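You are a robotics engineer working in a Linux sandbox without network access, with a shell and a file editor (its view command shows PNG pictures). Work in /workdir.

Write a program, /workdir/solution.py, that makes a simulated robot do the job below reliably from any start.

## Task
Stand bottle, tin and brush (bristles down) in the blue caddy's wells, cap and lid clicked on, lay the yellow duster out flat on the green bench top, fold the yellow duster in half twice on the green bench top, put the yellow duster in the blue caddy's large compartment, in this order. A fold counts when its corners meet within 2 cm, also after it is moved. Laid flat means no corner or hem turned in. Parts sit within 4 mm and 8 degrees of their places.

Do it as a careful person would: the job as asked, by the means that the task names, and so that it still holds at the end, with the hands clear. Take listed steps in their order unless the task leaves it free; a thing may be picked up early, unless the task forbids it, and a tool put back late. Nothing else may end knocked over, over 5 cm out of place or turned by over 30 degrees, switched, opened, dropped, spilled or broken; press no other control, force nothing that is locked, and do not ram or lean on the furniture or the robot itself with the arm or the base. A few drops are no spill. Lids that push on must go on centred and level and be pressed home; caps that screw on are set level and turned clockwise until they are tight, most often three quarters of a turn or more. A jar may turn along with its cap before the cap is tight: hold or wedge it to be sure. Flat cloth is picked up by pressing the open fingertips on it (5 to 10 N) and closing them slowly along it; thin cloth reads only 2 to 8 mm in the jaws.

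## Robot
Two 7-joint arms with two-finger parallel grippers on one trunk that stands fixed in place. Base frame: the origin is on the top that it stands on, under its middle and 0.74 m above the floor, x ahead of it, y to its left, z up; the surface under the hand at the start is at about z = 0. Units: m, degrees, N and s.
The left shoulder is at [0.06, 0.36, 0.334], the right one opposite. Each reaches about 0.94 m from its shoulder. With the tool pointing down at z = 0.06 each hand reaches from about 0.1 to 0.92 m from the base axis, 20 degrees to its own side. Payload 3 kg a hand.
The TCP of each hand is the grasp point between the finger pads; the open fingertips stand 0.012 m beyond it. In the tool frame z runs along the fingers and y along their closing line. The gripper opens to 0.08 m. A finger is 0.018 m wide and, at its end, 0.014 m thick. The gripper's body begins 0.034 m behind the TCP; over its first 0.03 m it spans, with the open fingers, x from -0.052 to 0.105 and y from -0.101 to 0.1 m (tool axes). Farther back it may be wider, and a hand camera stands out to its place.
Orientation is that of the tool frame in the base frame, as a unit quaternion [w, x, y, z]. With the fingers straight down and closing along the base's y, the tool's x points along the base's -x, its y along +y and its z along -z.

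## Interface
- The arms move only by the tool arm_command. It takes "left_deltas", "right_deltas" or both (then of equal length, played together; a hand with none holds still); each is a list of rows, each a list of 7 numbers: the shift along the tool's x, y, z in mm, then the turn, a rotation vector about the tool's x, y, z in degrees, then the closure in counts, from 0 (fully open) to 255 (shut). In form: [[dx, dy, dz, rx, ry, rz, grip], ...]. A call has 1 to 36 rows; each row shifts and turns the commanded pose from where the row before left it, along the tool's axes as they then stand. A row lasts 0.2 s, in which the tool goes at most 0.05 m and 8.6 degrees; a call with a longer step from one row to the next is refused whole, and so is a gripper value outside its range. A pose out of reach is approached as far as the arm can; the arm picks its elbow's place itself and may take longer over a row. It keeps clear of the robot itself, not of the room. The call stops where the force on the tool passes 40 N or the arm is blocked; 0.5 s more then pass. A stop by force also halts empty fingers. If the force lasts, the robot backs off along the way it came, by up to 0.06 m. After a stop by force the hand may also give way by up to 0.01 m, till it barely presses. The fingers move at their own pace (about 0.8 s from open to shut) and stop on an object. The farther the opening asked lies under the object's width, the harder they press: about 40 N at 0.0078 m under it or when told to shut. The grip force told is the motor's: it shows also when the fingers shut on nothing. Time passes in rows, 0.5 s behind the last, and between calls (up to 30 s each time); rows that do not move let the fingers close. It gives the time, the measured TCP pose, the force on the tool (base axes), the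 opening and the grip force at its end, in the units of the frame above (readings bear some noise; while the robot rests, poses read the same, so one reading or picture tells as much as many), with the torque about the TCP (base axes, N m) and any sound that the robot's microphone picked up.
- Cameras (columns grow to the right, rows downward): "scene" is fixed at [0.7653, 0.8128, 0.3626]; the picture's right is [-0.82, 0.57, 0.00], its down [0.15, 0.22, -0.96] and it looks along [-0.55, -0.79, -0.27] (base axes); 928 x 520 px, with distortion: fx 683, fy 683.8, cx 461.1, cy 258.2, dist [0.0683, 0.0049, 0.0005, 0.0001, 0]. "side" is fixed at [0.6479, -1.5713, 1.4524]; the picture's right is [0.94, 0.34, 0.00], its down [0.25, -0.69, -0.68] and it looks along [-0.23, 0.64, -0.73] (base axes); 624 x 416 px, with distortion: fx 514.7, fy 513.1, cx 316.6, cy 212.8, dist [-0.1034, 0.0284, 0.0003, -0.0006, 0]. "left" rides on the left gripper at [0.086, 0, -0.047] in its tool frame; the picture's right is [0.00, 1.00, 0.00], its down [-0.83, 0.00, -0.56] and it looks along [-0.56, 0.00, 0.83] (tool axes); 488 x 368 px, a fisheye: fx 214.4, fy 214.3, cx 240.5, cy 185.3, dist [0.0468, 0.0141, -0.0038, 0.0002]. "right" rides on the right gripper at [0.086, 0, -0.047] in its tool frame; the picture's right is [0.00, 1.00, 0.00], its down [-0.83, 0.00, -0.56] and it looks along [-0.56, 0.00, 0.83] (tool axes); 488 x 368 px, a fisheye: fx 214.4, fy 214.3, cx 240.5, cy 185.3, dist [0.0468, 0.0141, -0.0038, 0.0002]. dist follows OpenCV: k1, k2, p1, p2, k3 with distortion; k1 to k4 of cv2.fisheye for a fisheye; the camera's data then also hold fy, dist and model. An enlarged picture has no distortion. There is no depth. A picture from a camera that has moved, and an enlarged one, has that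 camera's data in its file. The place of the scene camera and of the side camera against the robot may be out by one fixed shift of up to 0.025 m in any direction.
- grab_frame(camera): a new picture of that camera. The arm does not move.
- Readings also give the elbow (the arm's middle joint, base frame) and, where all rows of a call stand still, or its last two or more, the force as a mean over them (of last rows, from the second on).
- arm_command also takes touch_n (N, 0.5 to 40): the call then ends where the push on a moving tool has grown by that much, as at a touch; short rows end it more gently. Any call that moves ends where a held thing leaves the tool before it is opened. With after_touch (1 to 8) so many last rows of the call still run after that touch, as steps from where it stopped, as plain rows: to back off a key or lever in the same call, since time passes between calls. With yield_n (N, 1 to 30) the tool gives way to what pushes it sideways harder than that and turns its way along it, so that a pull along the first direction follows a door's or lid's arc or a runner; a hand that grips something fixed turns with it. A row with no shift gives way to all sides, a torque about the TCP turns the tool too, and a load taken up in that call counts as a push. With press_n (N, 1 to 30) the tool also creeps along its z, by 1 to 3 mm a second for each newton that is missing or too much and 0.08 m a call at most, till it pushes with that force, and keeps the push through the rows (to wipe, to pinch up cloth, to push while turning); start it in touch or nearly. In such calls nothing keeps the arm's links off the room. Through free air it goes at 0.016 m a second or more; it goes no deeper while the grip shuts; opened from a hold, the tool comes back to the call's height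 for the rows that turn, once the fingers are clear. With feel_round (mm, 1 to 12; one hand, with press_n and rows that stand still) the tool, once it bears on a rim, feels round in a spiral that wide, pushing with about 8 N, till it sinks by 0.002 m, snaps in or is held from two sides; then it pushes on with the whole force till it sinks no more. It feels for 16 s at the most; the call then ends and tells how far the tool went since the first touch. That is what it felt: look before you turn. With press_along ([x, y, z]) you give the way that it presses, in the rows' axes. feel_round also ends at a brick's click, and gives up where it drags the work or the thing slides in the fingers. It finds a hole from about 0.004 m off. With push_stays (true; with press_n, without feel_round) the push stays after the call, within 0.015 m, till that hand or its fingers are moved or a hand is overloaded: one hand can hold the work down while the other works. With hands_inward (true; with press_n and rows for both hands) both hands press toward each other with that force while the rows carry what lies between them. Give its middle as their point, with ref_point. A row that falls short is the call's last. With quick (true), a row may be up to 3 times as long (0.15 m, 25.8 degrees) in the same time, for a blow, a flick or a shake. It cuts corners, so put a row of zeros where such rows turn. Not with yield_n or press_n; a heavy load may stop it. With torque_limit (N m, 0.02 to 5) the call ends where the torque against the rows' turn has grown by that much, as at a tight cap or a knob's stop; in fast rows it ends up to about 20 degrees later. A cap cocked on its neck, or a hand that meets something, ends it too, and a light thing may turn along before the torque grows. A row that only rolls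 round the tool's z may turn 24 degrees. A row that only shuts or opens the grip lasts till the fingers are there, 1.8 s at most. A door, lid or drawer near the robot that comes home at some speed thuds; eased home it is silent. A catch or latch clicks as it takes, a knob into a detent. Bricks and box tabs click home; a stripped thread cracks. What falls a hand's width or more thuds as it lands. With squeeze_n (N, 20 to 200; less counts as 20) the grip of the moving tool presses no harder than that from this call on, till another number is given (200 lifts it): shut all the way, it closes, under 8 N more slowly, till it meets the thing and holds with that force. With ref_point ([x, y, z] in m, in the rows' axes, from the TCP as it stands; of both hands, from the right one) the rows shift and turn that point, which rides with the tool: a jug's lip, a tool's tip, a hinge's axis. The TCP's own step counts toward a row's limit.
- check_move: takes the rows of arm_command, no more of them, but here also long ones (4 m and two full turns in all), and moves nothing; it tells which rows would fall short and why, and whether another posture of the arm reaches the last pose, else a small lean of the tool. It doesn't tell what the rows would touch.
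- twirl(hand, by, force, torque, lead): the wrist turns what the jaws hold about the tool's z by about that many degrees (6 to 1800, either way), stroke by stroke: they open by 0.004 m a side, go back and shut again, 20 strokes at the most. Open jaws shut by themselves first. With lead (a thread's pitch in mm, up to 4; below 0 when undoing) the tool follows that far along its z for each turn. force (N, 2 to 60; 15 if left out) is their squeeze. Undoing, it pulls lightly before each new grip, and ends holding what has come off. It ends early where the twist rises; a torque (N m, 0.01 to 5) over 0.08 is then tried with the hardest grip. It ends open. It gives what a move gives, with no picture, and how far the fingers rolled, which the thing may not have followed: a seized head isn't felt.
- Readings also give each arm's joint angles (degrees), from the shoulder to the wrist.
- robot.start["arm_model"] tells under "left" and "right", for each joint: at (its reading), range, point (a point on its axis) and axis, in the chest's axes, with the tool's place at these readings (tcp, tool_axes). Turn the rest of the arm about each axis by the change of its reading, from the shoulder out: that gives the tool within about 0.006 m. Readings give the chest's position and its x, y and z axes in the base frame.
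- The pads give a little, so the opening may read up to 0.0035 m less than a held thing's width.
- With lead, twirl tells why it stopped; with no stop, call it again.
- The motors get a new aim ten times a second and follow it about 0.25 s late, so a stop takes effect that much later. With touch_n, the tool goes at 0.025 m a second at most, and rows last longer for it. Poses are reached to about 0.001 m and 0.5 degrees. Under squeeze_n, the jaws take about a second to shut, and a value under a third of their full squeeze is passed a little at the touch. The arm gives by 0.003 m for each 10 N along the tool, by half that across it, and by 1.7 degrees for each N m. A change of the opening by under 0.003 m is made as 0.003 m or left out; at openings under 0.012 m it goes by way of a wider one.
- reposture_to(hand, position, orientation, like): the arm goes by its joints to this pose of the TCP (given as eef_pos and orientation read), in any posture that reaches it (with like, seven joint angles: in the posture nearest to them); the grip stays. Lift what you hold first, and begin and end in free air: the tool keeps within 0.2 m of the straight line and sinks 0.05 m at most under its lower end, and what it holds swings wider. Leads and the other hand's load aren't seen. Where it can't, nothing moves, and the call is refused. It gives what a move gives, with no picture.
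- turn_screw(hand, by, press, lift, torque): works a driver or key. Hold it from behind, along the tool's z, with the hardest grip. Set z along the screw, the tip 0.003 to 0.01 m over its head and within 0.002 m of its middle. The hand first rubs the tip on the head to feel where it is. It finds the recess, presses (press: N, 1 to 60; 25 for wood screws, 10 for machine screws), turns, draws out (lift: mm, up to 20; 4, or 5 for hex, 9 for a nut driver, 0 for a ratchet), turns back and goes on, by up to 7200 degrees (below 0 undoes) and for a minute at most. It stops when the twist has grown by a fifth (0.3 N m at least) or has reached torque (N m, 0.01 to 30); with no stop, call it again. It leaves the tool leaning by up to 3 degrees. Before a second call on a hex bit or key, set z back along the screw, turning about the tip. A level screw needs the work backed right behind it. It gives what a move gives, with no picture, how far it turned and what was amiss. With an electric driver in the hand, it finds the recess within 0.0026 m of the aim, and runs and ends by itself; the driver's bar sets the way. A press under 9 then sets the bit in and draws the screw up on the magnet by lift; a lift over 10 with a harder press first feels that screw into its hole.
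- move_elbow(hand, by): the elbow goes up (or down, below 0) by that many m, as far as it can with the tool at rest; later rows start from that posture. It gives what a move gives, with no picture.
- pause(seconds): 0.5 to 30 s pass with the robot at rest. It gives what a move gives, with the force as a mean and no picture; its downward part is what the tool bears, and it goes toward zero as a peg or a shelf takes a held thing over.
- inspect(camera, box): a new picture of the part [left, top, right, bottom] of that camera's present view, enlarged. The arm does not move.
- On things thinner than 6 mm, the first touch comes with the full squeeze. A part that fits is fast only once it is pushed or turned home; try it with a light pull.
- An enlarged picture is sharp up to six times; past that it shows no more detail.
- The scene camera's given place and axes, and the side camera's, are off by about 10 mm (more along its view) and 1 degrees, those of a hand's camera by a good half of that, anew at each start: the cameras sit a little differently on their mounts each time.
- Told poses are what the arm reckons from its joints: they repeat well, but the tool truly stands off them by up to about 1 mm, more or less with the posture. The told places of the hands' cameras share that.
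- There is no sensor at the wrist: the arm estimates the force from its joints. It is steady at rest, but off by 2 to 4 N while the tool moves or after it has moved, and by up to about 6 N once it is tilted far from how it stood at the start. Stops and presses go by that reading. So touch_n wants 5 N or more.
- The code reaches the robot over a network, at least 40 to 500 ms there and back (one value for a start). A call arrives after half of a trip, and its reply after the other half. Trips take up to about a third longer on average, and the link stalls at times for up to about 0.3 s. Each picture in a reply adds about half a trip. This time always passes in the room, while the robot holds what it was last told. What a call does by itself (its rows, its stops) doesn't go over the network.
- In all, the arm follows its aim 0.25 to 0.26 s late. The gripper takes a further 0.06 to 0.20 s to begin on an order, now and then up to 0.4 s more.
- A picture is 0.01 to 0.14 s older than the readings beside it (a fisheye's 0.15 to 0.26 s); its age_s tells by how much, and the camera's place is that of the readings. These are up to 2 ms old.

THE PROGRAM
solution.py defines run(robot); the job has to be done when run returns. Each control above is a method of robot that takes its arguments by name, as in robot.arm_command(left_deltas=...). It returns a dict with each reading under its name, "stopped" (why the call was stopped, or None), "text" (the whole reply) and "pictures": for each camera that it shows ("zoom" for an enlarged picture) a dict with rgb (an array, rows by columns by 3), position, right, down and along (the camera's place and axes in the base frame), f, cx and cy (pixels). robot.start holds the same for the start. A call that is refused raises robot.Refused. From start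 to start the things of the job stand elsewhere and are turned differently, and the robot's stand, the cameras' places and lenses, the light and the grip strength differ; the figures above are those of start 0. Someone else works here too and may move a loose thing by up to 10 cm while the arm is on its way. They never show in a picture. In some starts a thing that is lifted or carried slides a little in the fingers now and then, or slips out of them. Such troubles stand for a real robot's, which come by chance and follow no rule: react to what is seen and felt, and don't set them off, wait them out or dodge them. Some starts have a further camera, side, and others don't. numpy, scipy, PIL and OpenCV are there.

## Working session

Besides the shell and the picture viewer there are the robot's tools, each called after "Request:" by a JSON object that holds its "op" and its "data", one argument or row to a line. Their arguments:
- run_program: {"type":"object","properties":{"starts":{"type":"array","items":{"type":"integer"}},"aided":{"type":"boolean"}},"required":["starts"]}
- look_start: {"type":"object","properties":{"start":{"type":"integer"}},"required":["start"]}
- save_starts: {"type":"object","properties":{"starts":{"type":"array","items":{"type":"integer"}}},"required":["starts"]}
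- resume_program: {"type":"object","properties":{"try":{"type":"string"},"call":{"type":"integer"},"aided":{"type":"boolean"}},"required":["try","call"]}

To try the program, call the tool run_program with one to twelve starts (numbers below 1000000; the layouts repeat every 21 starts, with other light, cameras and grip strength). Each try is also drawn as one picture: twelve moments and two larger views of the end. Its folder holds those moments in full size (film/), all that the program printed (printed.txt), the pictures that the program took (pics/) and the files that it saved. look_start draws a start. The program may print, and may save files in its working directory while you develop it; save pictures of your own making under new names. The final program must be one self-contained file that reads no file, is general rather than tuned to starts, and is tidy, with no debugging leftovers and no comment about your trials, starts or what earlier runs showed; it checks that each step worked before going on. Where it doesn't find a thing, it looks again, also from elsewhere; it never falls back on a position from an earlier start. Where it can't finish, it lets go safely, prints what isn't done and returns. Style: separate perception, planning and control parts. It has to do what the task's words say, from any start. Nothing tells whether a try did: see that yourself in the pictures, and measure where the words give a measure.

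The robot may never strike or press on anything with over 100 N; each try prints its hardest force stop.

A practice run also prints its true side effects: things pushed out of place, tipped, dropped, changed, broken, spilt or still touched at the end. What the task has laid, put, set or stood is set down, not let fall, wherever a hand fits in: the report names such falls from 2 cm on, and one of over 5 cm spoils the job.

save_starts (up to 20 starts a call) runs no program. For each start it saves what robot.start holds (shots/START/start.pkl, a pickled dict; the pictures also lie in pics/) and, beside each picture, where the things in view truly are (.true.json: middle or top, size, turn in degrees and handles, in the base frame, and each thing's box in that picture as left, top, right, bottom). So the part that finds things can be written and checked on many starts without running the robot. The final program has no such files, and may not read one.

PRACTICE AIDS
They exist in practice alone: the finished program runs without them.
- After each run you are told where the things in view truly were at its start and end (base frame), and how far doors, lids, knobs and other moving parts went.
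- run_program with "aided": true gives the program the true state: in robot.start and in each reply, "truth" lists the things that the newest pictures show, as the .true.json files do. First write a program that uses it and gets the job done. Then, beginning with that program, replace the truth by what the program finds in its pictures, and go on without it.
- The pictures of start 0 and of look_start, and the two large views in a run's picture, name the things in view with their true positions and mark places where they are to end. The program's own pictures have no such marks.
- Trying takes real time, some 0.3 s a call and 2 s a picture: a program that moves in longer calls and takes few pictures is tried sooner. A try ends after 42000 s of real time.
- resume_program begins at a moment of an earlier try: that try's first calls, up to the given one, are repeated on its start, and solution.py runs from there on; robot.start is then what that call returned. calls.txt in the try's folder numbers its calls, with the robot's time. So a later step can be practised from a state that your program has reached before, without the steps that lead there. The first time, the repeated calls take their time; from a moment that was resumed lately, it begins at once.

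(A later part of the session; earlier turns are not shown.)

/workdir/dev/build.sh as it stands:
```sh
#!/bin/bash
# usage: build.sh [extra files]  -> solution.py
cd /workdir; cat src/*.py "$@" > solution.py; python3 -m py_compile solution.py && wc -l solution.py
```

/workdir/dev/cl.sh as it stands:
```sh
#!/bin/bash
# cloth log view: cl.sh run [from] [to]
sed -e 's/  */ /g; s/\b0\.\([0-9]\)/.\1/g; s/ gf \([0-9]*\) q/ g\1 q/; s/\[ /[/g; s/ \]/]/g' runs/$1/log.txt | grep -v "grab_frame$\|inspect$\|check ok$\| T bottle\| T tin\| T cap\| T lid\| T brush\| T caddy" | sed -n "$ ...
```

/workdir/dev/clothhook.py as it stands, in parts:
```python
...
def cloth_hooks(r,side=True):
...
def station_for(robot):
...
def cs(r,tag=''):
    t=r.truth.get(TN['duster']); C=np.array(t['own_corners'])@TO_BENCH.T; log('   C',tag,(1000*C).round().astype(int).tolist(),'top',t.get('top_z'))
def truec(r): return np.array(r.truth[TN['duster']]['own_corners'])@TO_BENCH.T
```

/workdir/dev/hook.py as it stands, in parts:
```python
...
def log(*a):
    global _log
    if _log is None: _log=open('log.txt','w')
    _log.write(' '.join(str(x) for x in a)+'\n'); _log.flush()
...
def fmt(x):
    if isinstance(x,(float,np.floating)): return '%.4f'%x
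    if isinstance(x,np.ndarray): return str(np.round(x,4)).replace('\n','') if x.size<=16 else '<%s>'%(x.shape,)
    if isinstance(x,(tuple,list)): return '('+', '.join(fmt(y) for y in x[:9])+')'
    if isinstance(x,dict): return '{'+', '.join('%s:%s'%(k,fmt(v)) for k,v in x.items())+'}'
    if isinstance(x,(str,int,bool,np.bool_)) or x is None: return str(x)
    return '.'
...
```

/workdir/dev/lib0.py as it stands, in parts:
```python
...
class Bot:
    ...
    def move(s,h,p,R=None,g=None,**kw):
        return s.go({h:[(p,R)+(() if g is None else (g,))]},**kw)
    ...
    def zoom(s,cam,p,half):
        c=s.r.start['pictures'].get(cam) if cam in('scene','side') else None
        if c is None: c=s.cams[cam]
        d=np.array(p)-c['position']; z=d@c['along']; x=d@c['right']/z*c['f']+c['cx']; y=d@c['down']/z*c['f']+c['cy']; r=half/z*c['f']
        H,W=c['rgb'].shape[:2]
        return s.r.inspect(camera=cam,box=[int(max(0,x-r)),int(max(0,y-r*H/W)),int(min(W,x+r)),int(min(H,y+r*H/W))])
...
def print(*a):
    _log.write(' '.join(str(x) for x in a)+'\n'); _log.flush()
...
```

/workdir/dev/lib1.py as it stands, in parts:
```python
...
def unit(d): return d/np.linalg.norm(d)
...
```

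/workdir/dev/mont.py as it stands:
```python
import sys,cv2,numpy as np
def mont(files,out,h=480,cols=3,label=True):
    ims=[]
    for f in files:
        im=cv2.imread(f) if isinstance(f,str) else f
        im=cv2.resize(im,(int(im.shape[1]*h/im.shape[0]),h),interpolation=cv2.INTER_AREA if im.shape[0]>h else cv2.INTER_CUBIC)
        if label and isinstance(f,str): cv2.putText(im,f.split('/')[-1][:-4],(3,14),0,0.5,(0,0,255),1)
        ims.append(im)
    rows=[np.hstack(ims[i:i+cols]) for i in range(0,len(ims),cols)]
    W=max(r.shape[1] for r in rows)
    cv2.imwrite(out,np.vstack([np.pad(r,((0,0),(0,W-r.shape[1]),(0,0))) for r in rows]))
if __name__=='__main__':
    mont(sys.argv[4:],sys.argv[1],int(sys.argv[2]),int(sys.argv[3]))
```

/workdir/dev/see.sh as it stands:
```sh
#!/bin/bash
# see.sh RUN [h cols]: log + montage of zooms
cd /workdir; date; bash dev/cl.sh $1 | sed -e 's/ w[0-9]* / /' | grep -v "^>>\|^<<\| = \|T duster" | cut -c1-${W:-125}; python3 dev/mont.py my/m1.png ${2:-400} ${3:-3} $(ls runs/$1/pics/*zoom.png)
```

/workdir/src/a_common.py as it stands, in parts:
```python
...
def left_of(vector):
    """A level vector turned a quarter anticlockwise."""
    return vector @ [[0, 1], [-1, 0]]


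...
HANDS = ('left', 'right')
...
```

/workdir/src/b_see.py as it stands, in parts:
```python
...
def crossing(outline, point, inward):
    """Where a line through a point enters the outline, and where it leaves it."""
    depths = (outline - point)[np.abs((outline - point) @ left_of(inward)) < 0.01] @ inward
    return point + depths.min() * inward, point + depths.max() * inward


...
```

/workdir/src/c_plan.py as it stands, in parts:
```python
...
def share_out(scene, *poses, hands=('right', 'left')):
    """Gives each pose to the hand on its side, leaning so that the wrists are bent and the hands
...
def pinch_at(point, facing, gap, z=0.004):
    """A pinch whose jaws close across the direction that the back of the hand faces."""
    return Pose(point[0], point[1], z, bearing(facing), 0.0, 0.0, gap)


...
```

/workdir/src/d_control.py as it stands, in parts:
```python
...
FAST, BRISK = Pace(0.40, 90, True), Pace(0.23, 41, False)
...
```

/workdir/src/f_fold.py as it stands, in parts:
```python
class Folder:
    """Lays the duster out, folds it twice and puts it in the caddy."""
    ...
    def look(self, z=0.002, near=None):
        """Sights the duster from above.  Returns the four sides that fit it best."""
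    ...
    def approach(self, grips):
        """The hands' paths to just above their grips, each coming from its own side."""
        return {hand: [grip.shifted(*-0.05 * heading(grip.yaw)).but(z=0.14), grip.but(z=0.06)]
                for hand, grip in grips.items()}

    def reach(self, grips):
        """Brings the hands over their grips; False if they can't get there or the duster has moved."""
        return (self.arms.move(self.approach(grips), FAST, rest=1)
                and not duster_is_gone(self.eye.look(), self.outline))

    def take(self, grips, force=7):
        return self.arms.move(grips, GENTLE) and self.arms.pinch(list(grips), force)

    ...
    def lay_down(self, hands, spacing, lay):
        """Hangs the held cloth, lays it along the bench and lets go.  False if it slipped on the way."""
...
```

```bash
cd /workdir && bash dev/see.sh 044_start8 300 6 | cut -c1-85 | grep -v " l \["
```

```text
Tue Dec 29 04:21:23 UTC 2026
 #3 t152.2 r [.207 .2641 .0401] [90.1 -.3 1.7] F [-1. 3. 1.] gap .0801 g0 q [57 24 -1
 #4 t154.0 r [.2066 .2646 .0141] [90.2 .1 1.8] F [0. -1. 4.] gap .0798 g0 q [57 28 -1
 #5 t157.0 r [.2343 .2642 .0236] [90.2 .1 2.] F [-2. 1. -2.] gap .0801 g0 q [54 26 -1
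 C half [[471, 255, 3], [467, 249, 1], [192, 247, 19], [195, 247, 11]] top .019
 #7 t160.1 r [.248 .2651 .0332] [90.2 .1 2.] F [-2. -0. -1.] gap .0801 g0 q [52 25 -1
 C up [[471, 255, 3], [467, 249, 1], [211, 248, 20], [183, 248, 6]] top .02
 #9 t162.8 r [.2529 .2644 .0228] [90.2 .1 2.] F [-2. 3. -1.] gap .0801 g0 q [52 26 -2
 C down [[471, 255, 3], [467, 248, 1], [212, 247, 10], [180, 248, 5]] top .017
 #11 t165.9 r [.2073 .2645 .0528] [90.2 .1 2.] F [-1. 3. -2.] gap .0801 g0 q [56 22 -
 C off [[471, 255, 3], [467, 248, 1], [181, 247, 17], [180, 249, 6]] top .017
 #13 t169.1 r [.4359 .2708 .0402] [89.7 -.1 -2.] F [-2. 2. -1.] gap .0801 g0 q [26 26
 #14 t171.0 r [.4344 .2729 .0143] [90.1 .1 -1.9] F [-1. 2. 3.] gap .0798 g0 q [26 30 
 #15 t173.9 r [.4065 .272 .0229] [90.2 .2 -2.2] F [0. 1. -0.] gap .0801 g0 q [28 28 3
 C half [[446, 255, 20], [444, 252, 29], [179, 248, 16], [178, 250, 5]] top .029
 #17 t176.9 r [.3924 .2734 .033] [90.2 .1 -1.8] F [2. 2. -1.] gap .0801 g0 q [31 26 3
 C up [[426, 255, 29], [430, 249, 30], [179, 248, 16], [178, 250, 5]] top .034
 #19 t179.8 r [.3883 .2728 .0237] [90.1 .1 -1.8] F [1. 1. -0.] gap .0801 g0 q [31 28 
 C down [[428, 258, 23], [426, 247, 21], [179, 248, 16], [178, 250, 5]] top .025
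 #21 t183.7 r [.4236 .2727 .0233] [90.2 -.1 -1.8] F [-1. 2. -1.] gap .0101 g0 q [27 2
 C closing [[427, 263, 25], [429, 263, 39], [190, 240, 14], [190, 243, 5]] top .039
 #23 t187.2 r [.4238 .2732 .0241] [90. -.1 -1.8] F [-1. 1. -1.] gap .0039 g28 q [27 2
 #24 t189.1 r [.3934 .2722 .0736] [90. -.1 -1.8] F [3. -0. -3.] gap .0039 g28 q [30 2
 C lift [[394, 262, 75], [394, 261, 89], [191, 240, 15], [190, 243, 6]] top .089
```

View /workdir/my/m1.png

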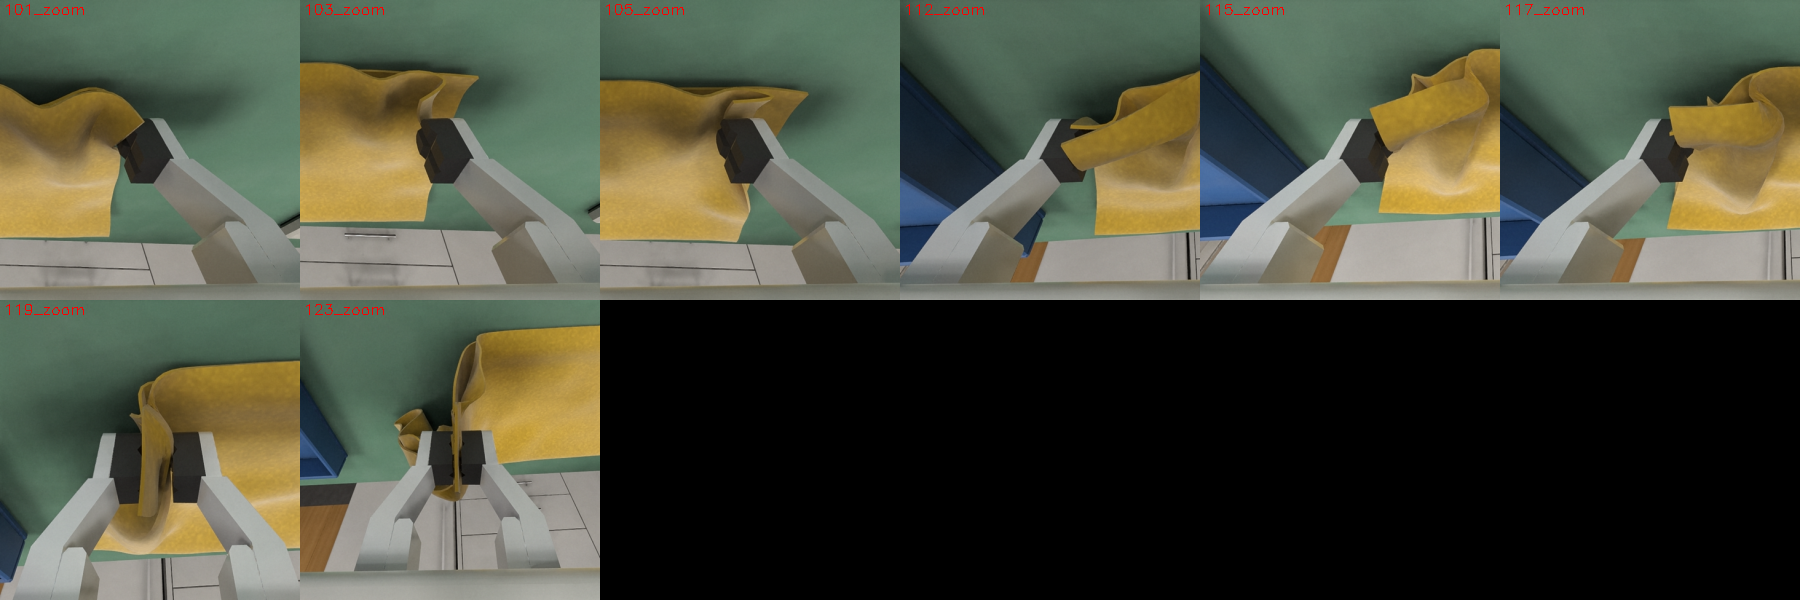

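```bash
cd /workdir
sed -n 50,68p runs/032_start8/calls.txt | tr '\n' ';'; bash dev/cl.sh 037_start8 | head -24 | cut -c1-150
cat > dev/x45.py <<'E'
def fold1(f,r,shift):
    A=f.arms; C=truec(r)[:,:2]; o=np.argsort(C[:,0]); a,b=C[o[2:]].mean(axis=0)-(0,shift),C[o[:2]].mean(axis=0)-(0,shift); al=unit(b-a)
    g=share_out(f.scene,pinch_at(a+.021*al,al,.04),pinch_at(b-.021*al,-al,.04)); log(fmt(g))
    f.reach(g); f.take(g); f.lay_down(HANDS,None,f.lays.first_fold)
def run(robot):
    try:
        r,st=station_for(robot); cloth_hooks(r,False); f=Folder(st); A=f.arms
        q=f.look(); cs(r); fold1(f,r,.010)
        q=f.look(.004,f.lays.spot+(0,.05)); cs(r)
        C=truec(r)[:,:2]; hemB=(C[0]+C[3])/2; hemT=(C[1]+C[2])/2
        al=unit(C[0]-C[3]); al*=np.sign(al[0]); inw=left_of(al); near,far=crossing(f.outline,(hemB+hemT)/2,inw); log('near far',near,far,hemB,hemT)
        g=share_out(f.scene,pinch_at(near-.002*inw,inw,.045),pinch_at(far-.004*inw,-inw,.045,.006)); log(fmt(g))
        A.move(f.approach(g),FAST,rest=1); f.eye.zoom(np.append(near,.002),.04)
    except Exception: log(traceback.format_exc()); print('crash')
E
bash dev/build.sh dev/hook.py dev/clothhook.py dev/x45.py
```

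```text
50 102.0 s arm_command;51 105.4 s arm_command;52 107.3 s arm_command;53 107.8 s grab_frame;54 108.6 s inspect;55 109.4 s inspect;56 113.0 s arm_command;57 113.8 s grab_frame;58 115.6 s arm_command;59 123.4 s arm_command;60 124.7 s arm_command;61 128.7 s arm_command;62 129.2 s inspect;63 133.5 s arm_command;64 134.1 s inspect;65 136.7 s arm_command;66 139.7 s arm_command;67 140.5 s grab_frame;68 141.3 s inspect; T duster [[.477, .436, .001], [.471, .144, .001], [.177, .146, .001], [.181, .44, .001]] open .99 .009
 #1 t107.3 w421 l [.1006 .54 .2201] [-35.2 .1 -.2] F [-1. -0. -0.] gap .0801 g0 q [-13 -17 21 154 9 42 -80]
 #1 t107.3 w421 r [.2762 .3082 .326] [132.2 20. -.2] F [-1. 2. -2.] gap .0801 g0 q [52 6 -1 111 -11 81 -32]
 PAIRS 01:292/292 02:418/418 03:296/296 12:294/294 13:414/414 23:294/294 open .99
 QUAD [[.178, .148], [.47, .147], [.475, .436], [.181, .436]] sides [292. 290. 294. 288.] dent 4 skew 4
>> fold_once (., ([[.178 .1481] [.4703 .1466] [.4752 .4361] [.181 .4364]], [.2923 .2895 .2942 .2883], .0041))
 #4 t112.2 w432 l [.1992 .2877 .0595] [-.2 5.3 -0.] F [-1. -0. 0.] gap .04 g0 q [0 20 40 148 -33 25 24]
 #4 t112.2 w432 r [.4521 .2877 .0604] [179.9 .1 -.1] F [0. -1. -1.] gap .04 g0 q [29 25 -1 132 1 23 -108]
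 = reach [] True
 #6 t114.8 w438 l [.2006 .2877 .0163] [-.2 5. -.1] F [0. -1. 1.] gap .04 g0 q [8 28 30 145 -43 21 32]
 #6 t114.8 w438 r [.4523 .2872 .016] [179.9 .1 -.1] F [0. -0. -1.] gap .04 g0 q [28 31 0 130 0 18 -107]
 #7 t123.6 w489 l [.2012 .2876 .0145] [0. 4.6 0.] F [-2. -0. 8.] gap .014 g1 q [9 28 29 145 -44 20 33]
 #7 t123.6 w489 r [.4526 .2881 .0141] [179.8 -.2 .4] F [1. 1. 6.] gap .0151 g0 q [28 32 0 130 0 18 -108]
 T duster [[.478, .424, .001], [.472, .158, .001], [.177, .158, .001], [.18, .426, .001]] open .9 .018
 #8 t125.5 w501 l [.2003 .2877 .0144] [.1 4.7 -0.] F [-1. 1. 5.] gap .0025 g28 q [8 28 29 145 -44 20 33]
 #8 t125.5 w501 r [.4525 .2883 .0141] [179.8 0. .3] F [1. 2. 6.] gap .0025 g28 q [28 32 0 130 0 18 -107]
 T duster [[.478, .42, .001], [.473, .162, .001], [.177, .163, .001], [.18, .42, .001]] open .87 .019
 = take [] True
 #9 t129.3 w525 l [.1923 .1949 .174] [-0. 4.7 25.] F [0. 2. -0.] gap .0025 g28 q [-2 -6 55 149 45 46 -29]
 #9 t129.3 w525 r [.4475 .1942 .1725] [179.8 0. -25.] F [-2. 3. -2.] gap .0022 g28 q [27 8 0 132 -8 65 -102]
 T duster [[.47, .194, .028], [.466, .18, .034], [.17, .182, .036], [.173, .18, .032]] open .11 .175
 #10 t133.3 w551 l [.1909 .3858 .0268] [.1 4.7 25.1] F [-1. 1. -0.] gap .0025 g28 q [-9 27 33 143 14 29 -36]
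 #10 t133.3 w551 r [.4455 .3847 .0272] [-179.7 -0. -25.2] F [-1. -1. -1.] gap .0022 g28 q [32 50 1 86 -6 68 -99]
 T duster [[.471, .256, .003], [.465, .249, .001], [.17, .25, .003], [.173, .25, .001]] open .49 .029
1520 solution.py
```

Request:
{"op": "resume_program", "data": {
  "try": "031_start8",
  "call": 51,
  "aided": true
}}

```text
start 8: the program ran to its end; ended at 140 s after 16 calls; force stops 0; side effects: none; picture: runs/045_start8/film.png
truly, at the start (base frame, m): spray bottle middle [0.05, 0.149, 0.051], turned 134.0 degrees; polish tin middle [0.136, 0.182, 0.025], turned 134.0 degrees; grille brush middle [0.241, 0.283, 0.025], turned 134.0 degrees; teal cap middle [0.106, 0.105, 0.02], turned 134.0 degrees; red lid middle [0.194, 0.238, 0.014], turned 134.0 degrees; yellow duster middle [0.354, -0.015, 0.019], its own corners [[0.332, -0.123, 0.001], [0.287, -0.022, 0.001], [0.302, -0.011, 0.013], [0.46, -0.025, 0.001]], 25% lying open; green bench top top [0.247, -0.177, 0.0], turned 135.0 degrees; blue caddy's large compartment top [0.636, -0.24, 0.004], turned 135.0 degrees; blue caddy middle [0.608, -0.269, 0.013], turned 135.0 degrees; care kit board middle [0.157, 0.203, 0.004], turned 134.0 degrees; side rail middle [0.476, -0.167, -0.172], turned -45.0 degrees
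truly, at the end (base frame, m): spray bottle middle [0.05, 0.149, 0.051], turned 134.0 degrees; polish tin middle [0.136, 0.182, 0.025], turned 134.0 degrees; grille brush middle [0.241, 0.283, 0.025], turned 134.0 degrees; teal cap middle [0.106, 0.105, 0.02], turned 134.0 degrees; red lid middle [0.194, 0.238, 0.014], turned 134.0 degrees; yellow duster middle [0.456, -0.001, 0.003], its own corners [[0.511, -0.161, 0.002], [0.516, -0.144, 0.004], [0.308, 0.068, 0.002], [0.298, 0.045, 0.012]], 53% lying open; green bench top top [0.247, -0.177, 0.0], turned 135.0 degrees; blue caddy's large compartment top [0.636, -0.24, 0.004], turned 135.0 degrees; end block middle [0.292, -0.026, -0.177], turned 135.0 degrees; side rail middle [0.476, -0.167, -0.172], turned -45.0 degrees; blue caddy middle [0.608, -0.269, 0.013], turned 135.0 degrees; end block middle [0.237, 0.029, -0.177], turned 135.0 degrees; panel kit board middle [0.405, -0.238, -0.186], turned 135.0 degrees; thumb nut middle [0.211, 0.098, -0.179], turned 135.0 degrees; care kit board middle [0.157, 0.203, 0.004], turned 134.0 degrees; cover nut middle [0.436, -0.24, -0.3], turned 135.0 degrees
truly, parts that move: brown postal box left front ear turns from 90 (shut) to 0 (open) degrees: -0 at the start, -0 to -0 on the way, -0 at the end
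```

```bash
cd /workdir && bash dev/see.sh 045_start8 450 3 | cut -c1-125 | grep -v " l \[\|^ #"; tail -4 runs/045_start8/calls.txt
```

```text
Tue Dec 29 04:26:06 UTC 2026
 PAIRS 01:292/292 02:418/418 03:296/296 12:294/294 13:414/414 23:294/294 open .99
 QUAD [[.179, .148], [.47, .147], [.475, .436], [.181, .436]] sides [292. 289. 294. 289.] dent 4 skew 4
 C [[477, 436, 1], [471, 144, 1], [177, 146, 1], [181, 440, 1]] top .009
{right:(.4531, .2804, .0160, 179.5197, 0, .0000, .0400), left:(.1999, .2826, .0167, -.4803, 5, .0000, .0400)}
 PAIRS 01:18/18 02:306/306 03:296/296 12:297/297 13:289/289 23:25/27 open .53
 QUAD [[.177, .242], [.474, .25], [.472, .396], [.173, .397]] sides [296. 147. 298. 155.] dent 8 skew -2
 C [[475, 247, 2], [467, 263, 4], [170, 266, 2], [179, 243, 12]] top .016
near far [.3228 .2425] [.3203 .3951] [.327 .245] [.3182 .2645]
{right:(.3229, .2405, .0167, 90.9571, 5, .0000, .0450), left:(.3203, .3911, .0180, -89.0429, 0, .0000, .0450)}
64 134.9 s grab_frame
65 135.8 s inspect
66 138.7 s arm_command
67 139.3 s inspect
```

View /workdir/my/m1.png

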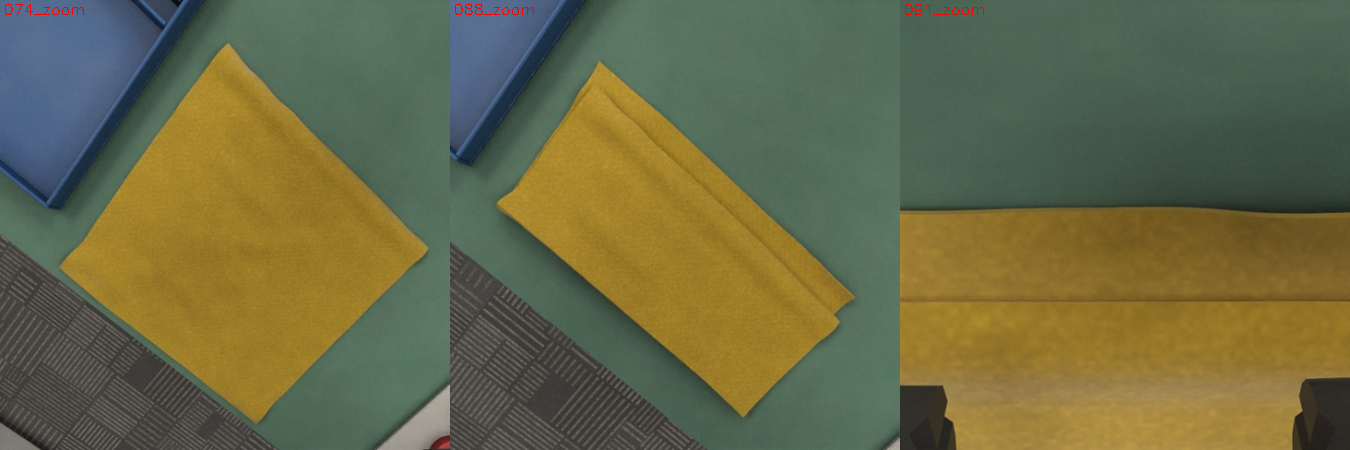

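```bash
cd /workdir; wc -l src/*.py dev/*.py; cat dev/x45.py; cat dev/clothhook.py
```

```text
   148 src/a_common.py
   387 src/b_see.py
   332 src/c_plan.py
   153 src/d_control.py
   220 src/e_job.py
   140 src/f_fold.py
    15 dev/a1.py
    19 dev/a10.py
    22 dev/a11.py
    11 dev/a12.py
    17 dev/a13.py
    14 dev/a14.py
    13 dev/a15.py
    17 dev/a16.py
     7 dev/a17.py
    12 dev/a18.py
    13 dev/a2.py
     4 dev/a3.py
    28 dev/a4.py
    39 dev/a5.py
    24 dev/a6.py
    33 dev/a7.py
    12 dev/a8.py
    26 dev/a9.py
     7 dev/b1.py
    18 dev/b2.py
    16 dev/b3.py
    24 dev/cam0.py
    71 dev/clothhook.py
    51 dev/fit0.py
    55 dev/hook.py
    84 dev/lib0.py
   167 dev/lib1.py
    13 dev/mont.py
    31 dev/offline.py
    10 dev/oview.py
    37 dev/x26.py
     9 dev/x27.py
     7 dev/x29.py
    13 dev/x30.py
    20 dev/x31.py
     9 dev/x32.py
    13 dev/x33.py
    14 dev/x34.py
    20 dev/x35.py
    22 dev/x36.py
    27 dev/x37.py
    26 dev/x38.py
    21 dev/x39.py
    10 dev/x40.py
    14 dev/x41.py
    14 dev/x42.py
    18 dev/x43.py
    25 dev/x44.py
    14 dev/x45.py
  2586 total
def fold1(f,r,shift):
    A=f.arms; C=truec(r)[:,:2]; o=np.argsort(C[:,0]); a,b=C[o[2:]].mean(axis=0)-(0,shift),C[o[:2]].mean(axis=0)-(0,shift); al=unit(b-a)
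    g=share_out(f.scene,pinch_at(a+.021*al,al,.04),pinch_at(b-.021*al,-al,.04)); log(fmt(g))
    f.reach(g); f.take(g); f.lay_down(HANDS,None,f.lays.first_fold)
def run(robot):
    try:
        r,st=station_for(robot); cloth_hooks(r,False); f=Folder(st); A=f.arms
        q=f.look(); cs(r); fold1(f,r,.010)
        q=f.look(.004,f.lays.spot+(0,.05)); cs(r)
        C=truec(r)[:,:2]; hemB=(C[0]+C[3])/2; hemT=(C[1]+C[2])/2
        al=unit(C[0]-C[3]); al*=np.sign(al[0]); inw=left_of(al); near,far=crossing(f.outline,(hemB+hemT)/2,inw); log('near far',near,far,hemB,hemT)
        g=share_out(f.scene,pinch_at(near-.002*inw,inw,.045),pinch_at(far-.004*inw,-inw,.045,.006)); log(fmt(g))
        A.move(f.approach(g),FAST,rest=1); f.eye.zoom(np.append(near,.002),.04)
    except Exception: log(traceback.format_exc()); print('crash')
def scene_zoom(r,p,half):
    c=r.start['pictures']['scene']; d=np.array(p)@TO_BENCH-c['position']; x=c['cx']+c['f']*(d@c['right'])/(d@c['along']); y=c['cy']+c['f']*(d@c['down'])/(d@c['along'])
    k=half/length(d)*c['f']; H,W=c['rgb'].shape[:2]
    try: r.inspect(camera='scene',box=[int(max(0,x-k)),int(max(0,y-k*.7)),int(min(W,x+k)),int(min(H,y+k*.7))])
    except r.Refused: pass
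def pairs(r):
    t=r.truth.get(TN['duster'])
    if not t: return
    C=np.array(t['own_corners'])@TO_BENCH.T; d=lambda i,j,n:round(1000*length((C[i]-C[j])[:n]))
    log('   PAIRS',' '.join('%d%d:%d/%d'%(i,j,d(i,j,2),d(i,j,3)) for i in range(4) for j in range(i+1,4)),'open',t.get('lies_open'))
def cloth_hooks(r,side=True):
    G=globals(); look=Folder.look
    def look2(s,*a,**k):
        q=look(s,*a,**k)
        if side: scene_zoom(r,[*middle_of(s.outline),.01],length(s.outline-middle_of(s.outline)).max()*1.1)
        pairs(r)
        if q: log('   QUAD',q.corners.round(3).tolist(),'sides',(1000*q.sides).round(),'dent',round(1000*q.dent),'skew',round(1000*skew(q)))
        return q
    Folder.look=look2
    lp=G['laying_paths']; mv=Arms.move; ups=[]; downs=[]
    def lp2(*a):
        o=lp(*a); ups.append(o[0]); downs.append(o[1]); return o
    G['laying_paths']=lp2
    def mv2(s,paths,*a,**k):
        o=mv(s,paths,*a,**k)
        if side and ups and paths is ups[-1]:
            p=np.mean([x[-1].point for x in paths.values()],axis=0); scene_zoom(r,p*[1,1,.55],p[2]*.9+.03)
        if side and ups and paths is downs[-1]:
            p=np.mean([x[-1].point for x in paths.values()],axis=0); scene_zoom(r,(p+np.mean([x[0].point for x in paths.values()],axis=0))*[.5,.5,0]+[0,0,.02],.16)
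        return o
    Arms.move=mv2
    trace(Folder,'spread','slide','fold_once','fold_again','shift_bundle',enter=True); trace(Folder,'take','reach')
def station_for(robot):
    "a station for a fresh or a resumed run"
    r=Spy(robot); f='/workdir/my/station%d.pkl'%r.k
    if 'arm_model' in robot.start and robot.start['t']<0.01:
        st=Station(r); st.get_ready(); pickle.dump((st.eye.mount,st.eye.cast,tuple(st.scene.caddy),{k:v for k,v in robot.start.items() if k!='truth'}),open(f,'wb'))
    else:
        mount,cast,caddy,r.start=pickle.load(open(f,'rb')); st=Station(r); st.eye.mount,st.eye.cast,st.scene.caddy=mount,cast,Place(*caddy)
        st.arms.state=robot.start if 'left_eef_pos' in robot.start else r.pause(seconds=.5)
        for h,y in(('left',-45),('right',135)): st.arms.aim[h]=Pose(0,0,0,y,gap=0 if st.arms.state[h+'_grasp_force']>5 else st.arms.gap(h))
    return r,st
def close_to(A,gaps,force,lead=0):
    "gaps: {hand:[...]} equal length"
    P={h:A.pose(h) for h in gaps}
    return A.move({h:[P[h]]*lead+[P[h].but(gap=g).shifted(0.0003*(i%2)) for i,g in enumerate(gs)] for h,gs in gaps.items()},press_n=force)
def hang(f,r,z=.17):
    A=f.arms; A.move({h:A.pose(h).but(z=z) for h in HANDS},STEADY,rest=2); f.eye.zoom(A.pose('right').point-[0,0,.04],.1)
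def sweep_pinch(A,hands,inward,force,step=.007):
    "close with the inner finger staying put"
    P={h:A.pose(h) for h in hands}; g0=max(p.gap for p in P.values()); gs=np.linspace(g0,.014,int((g0-.014)/step)+2)[1:]
    ok=A.move({h:[p]*3+[p.shifted(*(g0-g)/2*inward).but(gap=g) for g in gs] for h,p in P.items()},press_n=force)
    return ok and A.move({h:A.pose(h).but(gap=0.0).shifted(*.004*inward,0.0005) for h in hands})
def offs(r,way):
    t=r.truth.get(TN['duster']); C=np.array(t['own_corners'])@TO_BENCH.T; m=C.mean(axis=0)
    log('   OFFS along',((C-m)[:,:2]@heading(way)*1000).round(),'across',((C-m)[:,:2]@heading(way+90)*1000).round(),'z',(C[:,2]*1000).round(),'top',t.get('top_z'))
def staged(A,force,delays,step=.0035,inward=None):
    P={h:A.pose(h) for h in delays}; g0=max(p.gap for p in P.values()); gs=list(np.linspace(g0,.015,int(round((g0-.015)/step))+1)); n=max(delays.values())
    G={h:[g0]*(2+d)+gs+[gs[-1]]*(n-d)+[0,0,0] for h,d in delays.items()}
    sh=lambda g: np.zeros(2) if inward is None else (g0-max(g,.006))/2*inward
    return A.move({h:[P[h].but(gap=g).shifted(*sh(g)).shifted(0.0003*(i%2)) for i,g in enumerate(G[h])] for h in P},press_n=force)
def staged_to(A,force,delays,last,step=.0035):
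    P={h:A.pose(h) for h in delays}; g0=max(A.gap(h) for h in P); gs=list(np.linspace(g0,last,int(round((g0-last)/step))+1)); n=max(delays.values())
    G={h:[g0]*(2+d)+gs+[gs[-1]]*(n-d+1) for h,d in delays.items()}
    return A.move({h:[P[h].but(gap=g).shifted(0.0003*(i%2)) for i,g in enumerate(G[h])] for h in P},press_n=force)
def topple(A,hands,way,push=.035):
    P={h:A.pose(h) for h in hands}; w=heading(way)
    return A.move({h:[p.shifted(*g/2*w).but(gap=g) for g in (.02,.04,.06,.08)]+[p.shifted(*(.04+push)*w).but(gap=.08),p.shifted(*(.04+push)*w,.06).but(gap=.08)] for h,p in P.items()},GENTLE)
def cs(r,tag=''):
    t=r.truth.get(TN['duster']); C=np.array(t['own_corners'])@TO_BENCH.T; log('   C',tag,(1000*C).round().astype(int).tolist(),'top',t.get('top_z'))
def truec(r): return np.array(r.truth[TN['duster']]['own_corners'])@TO_BENCH.T
```

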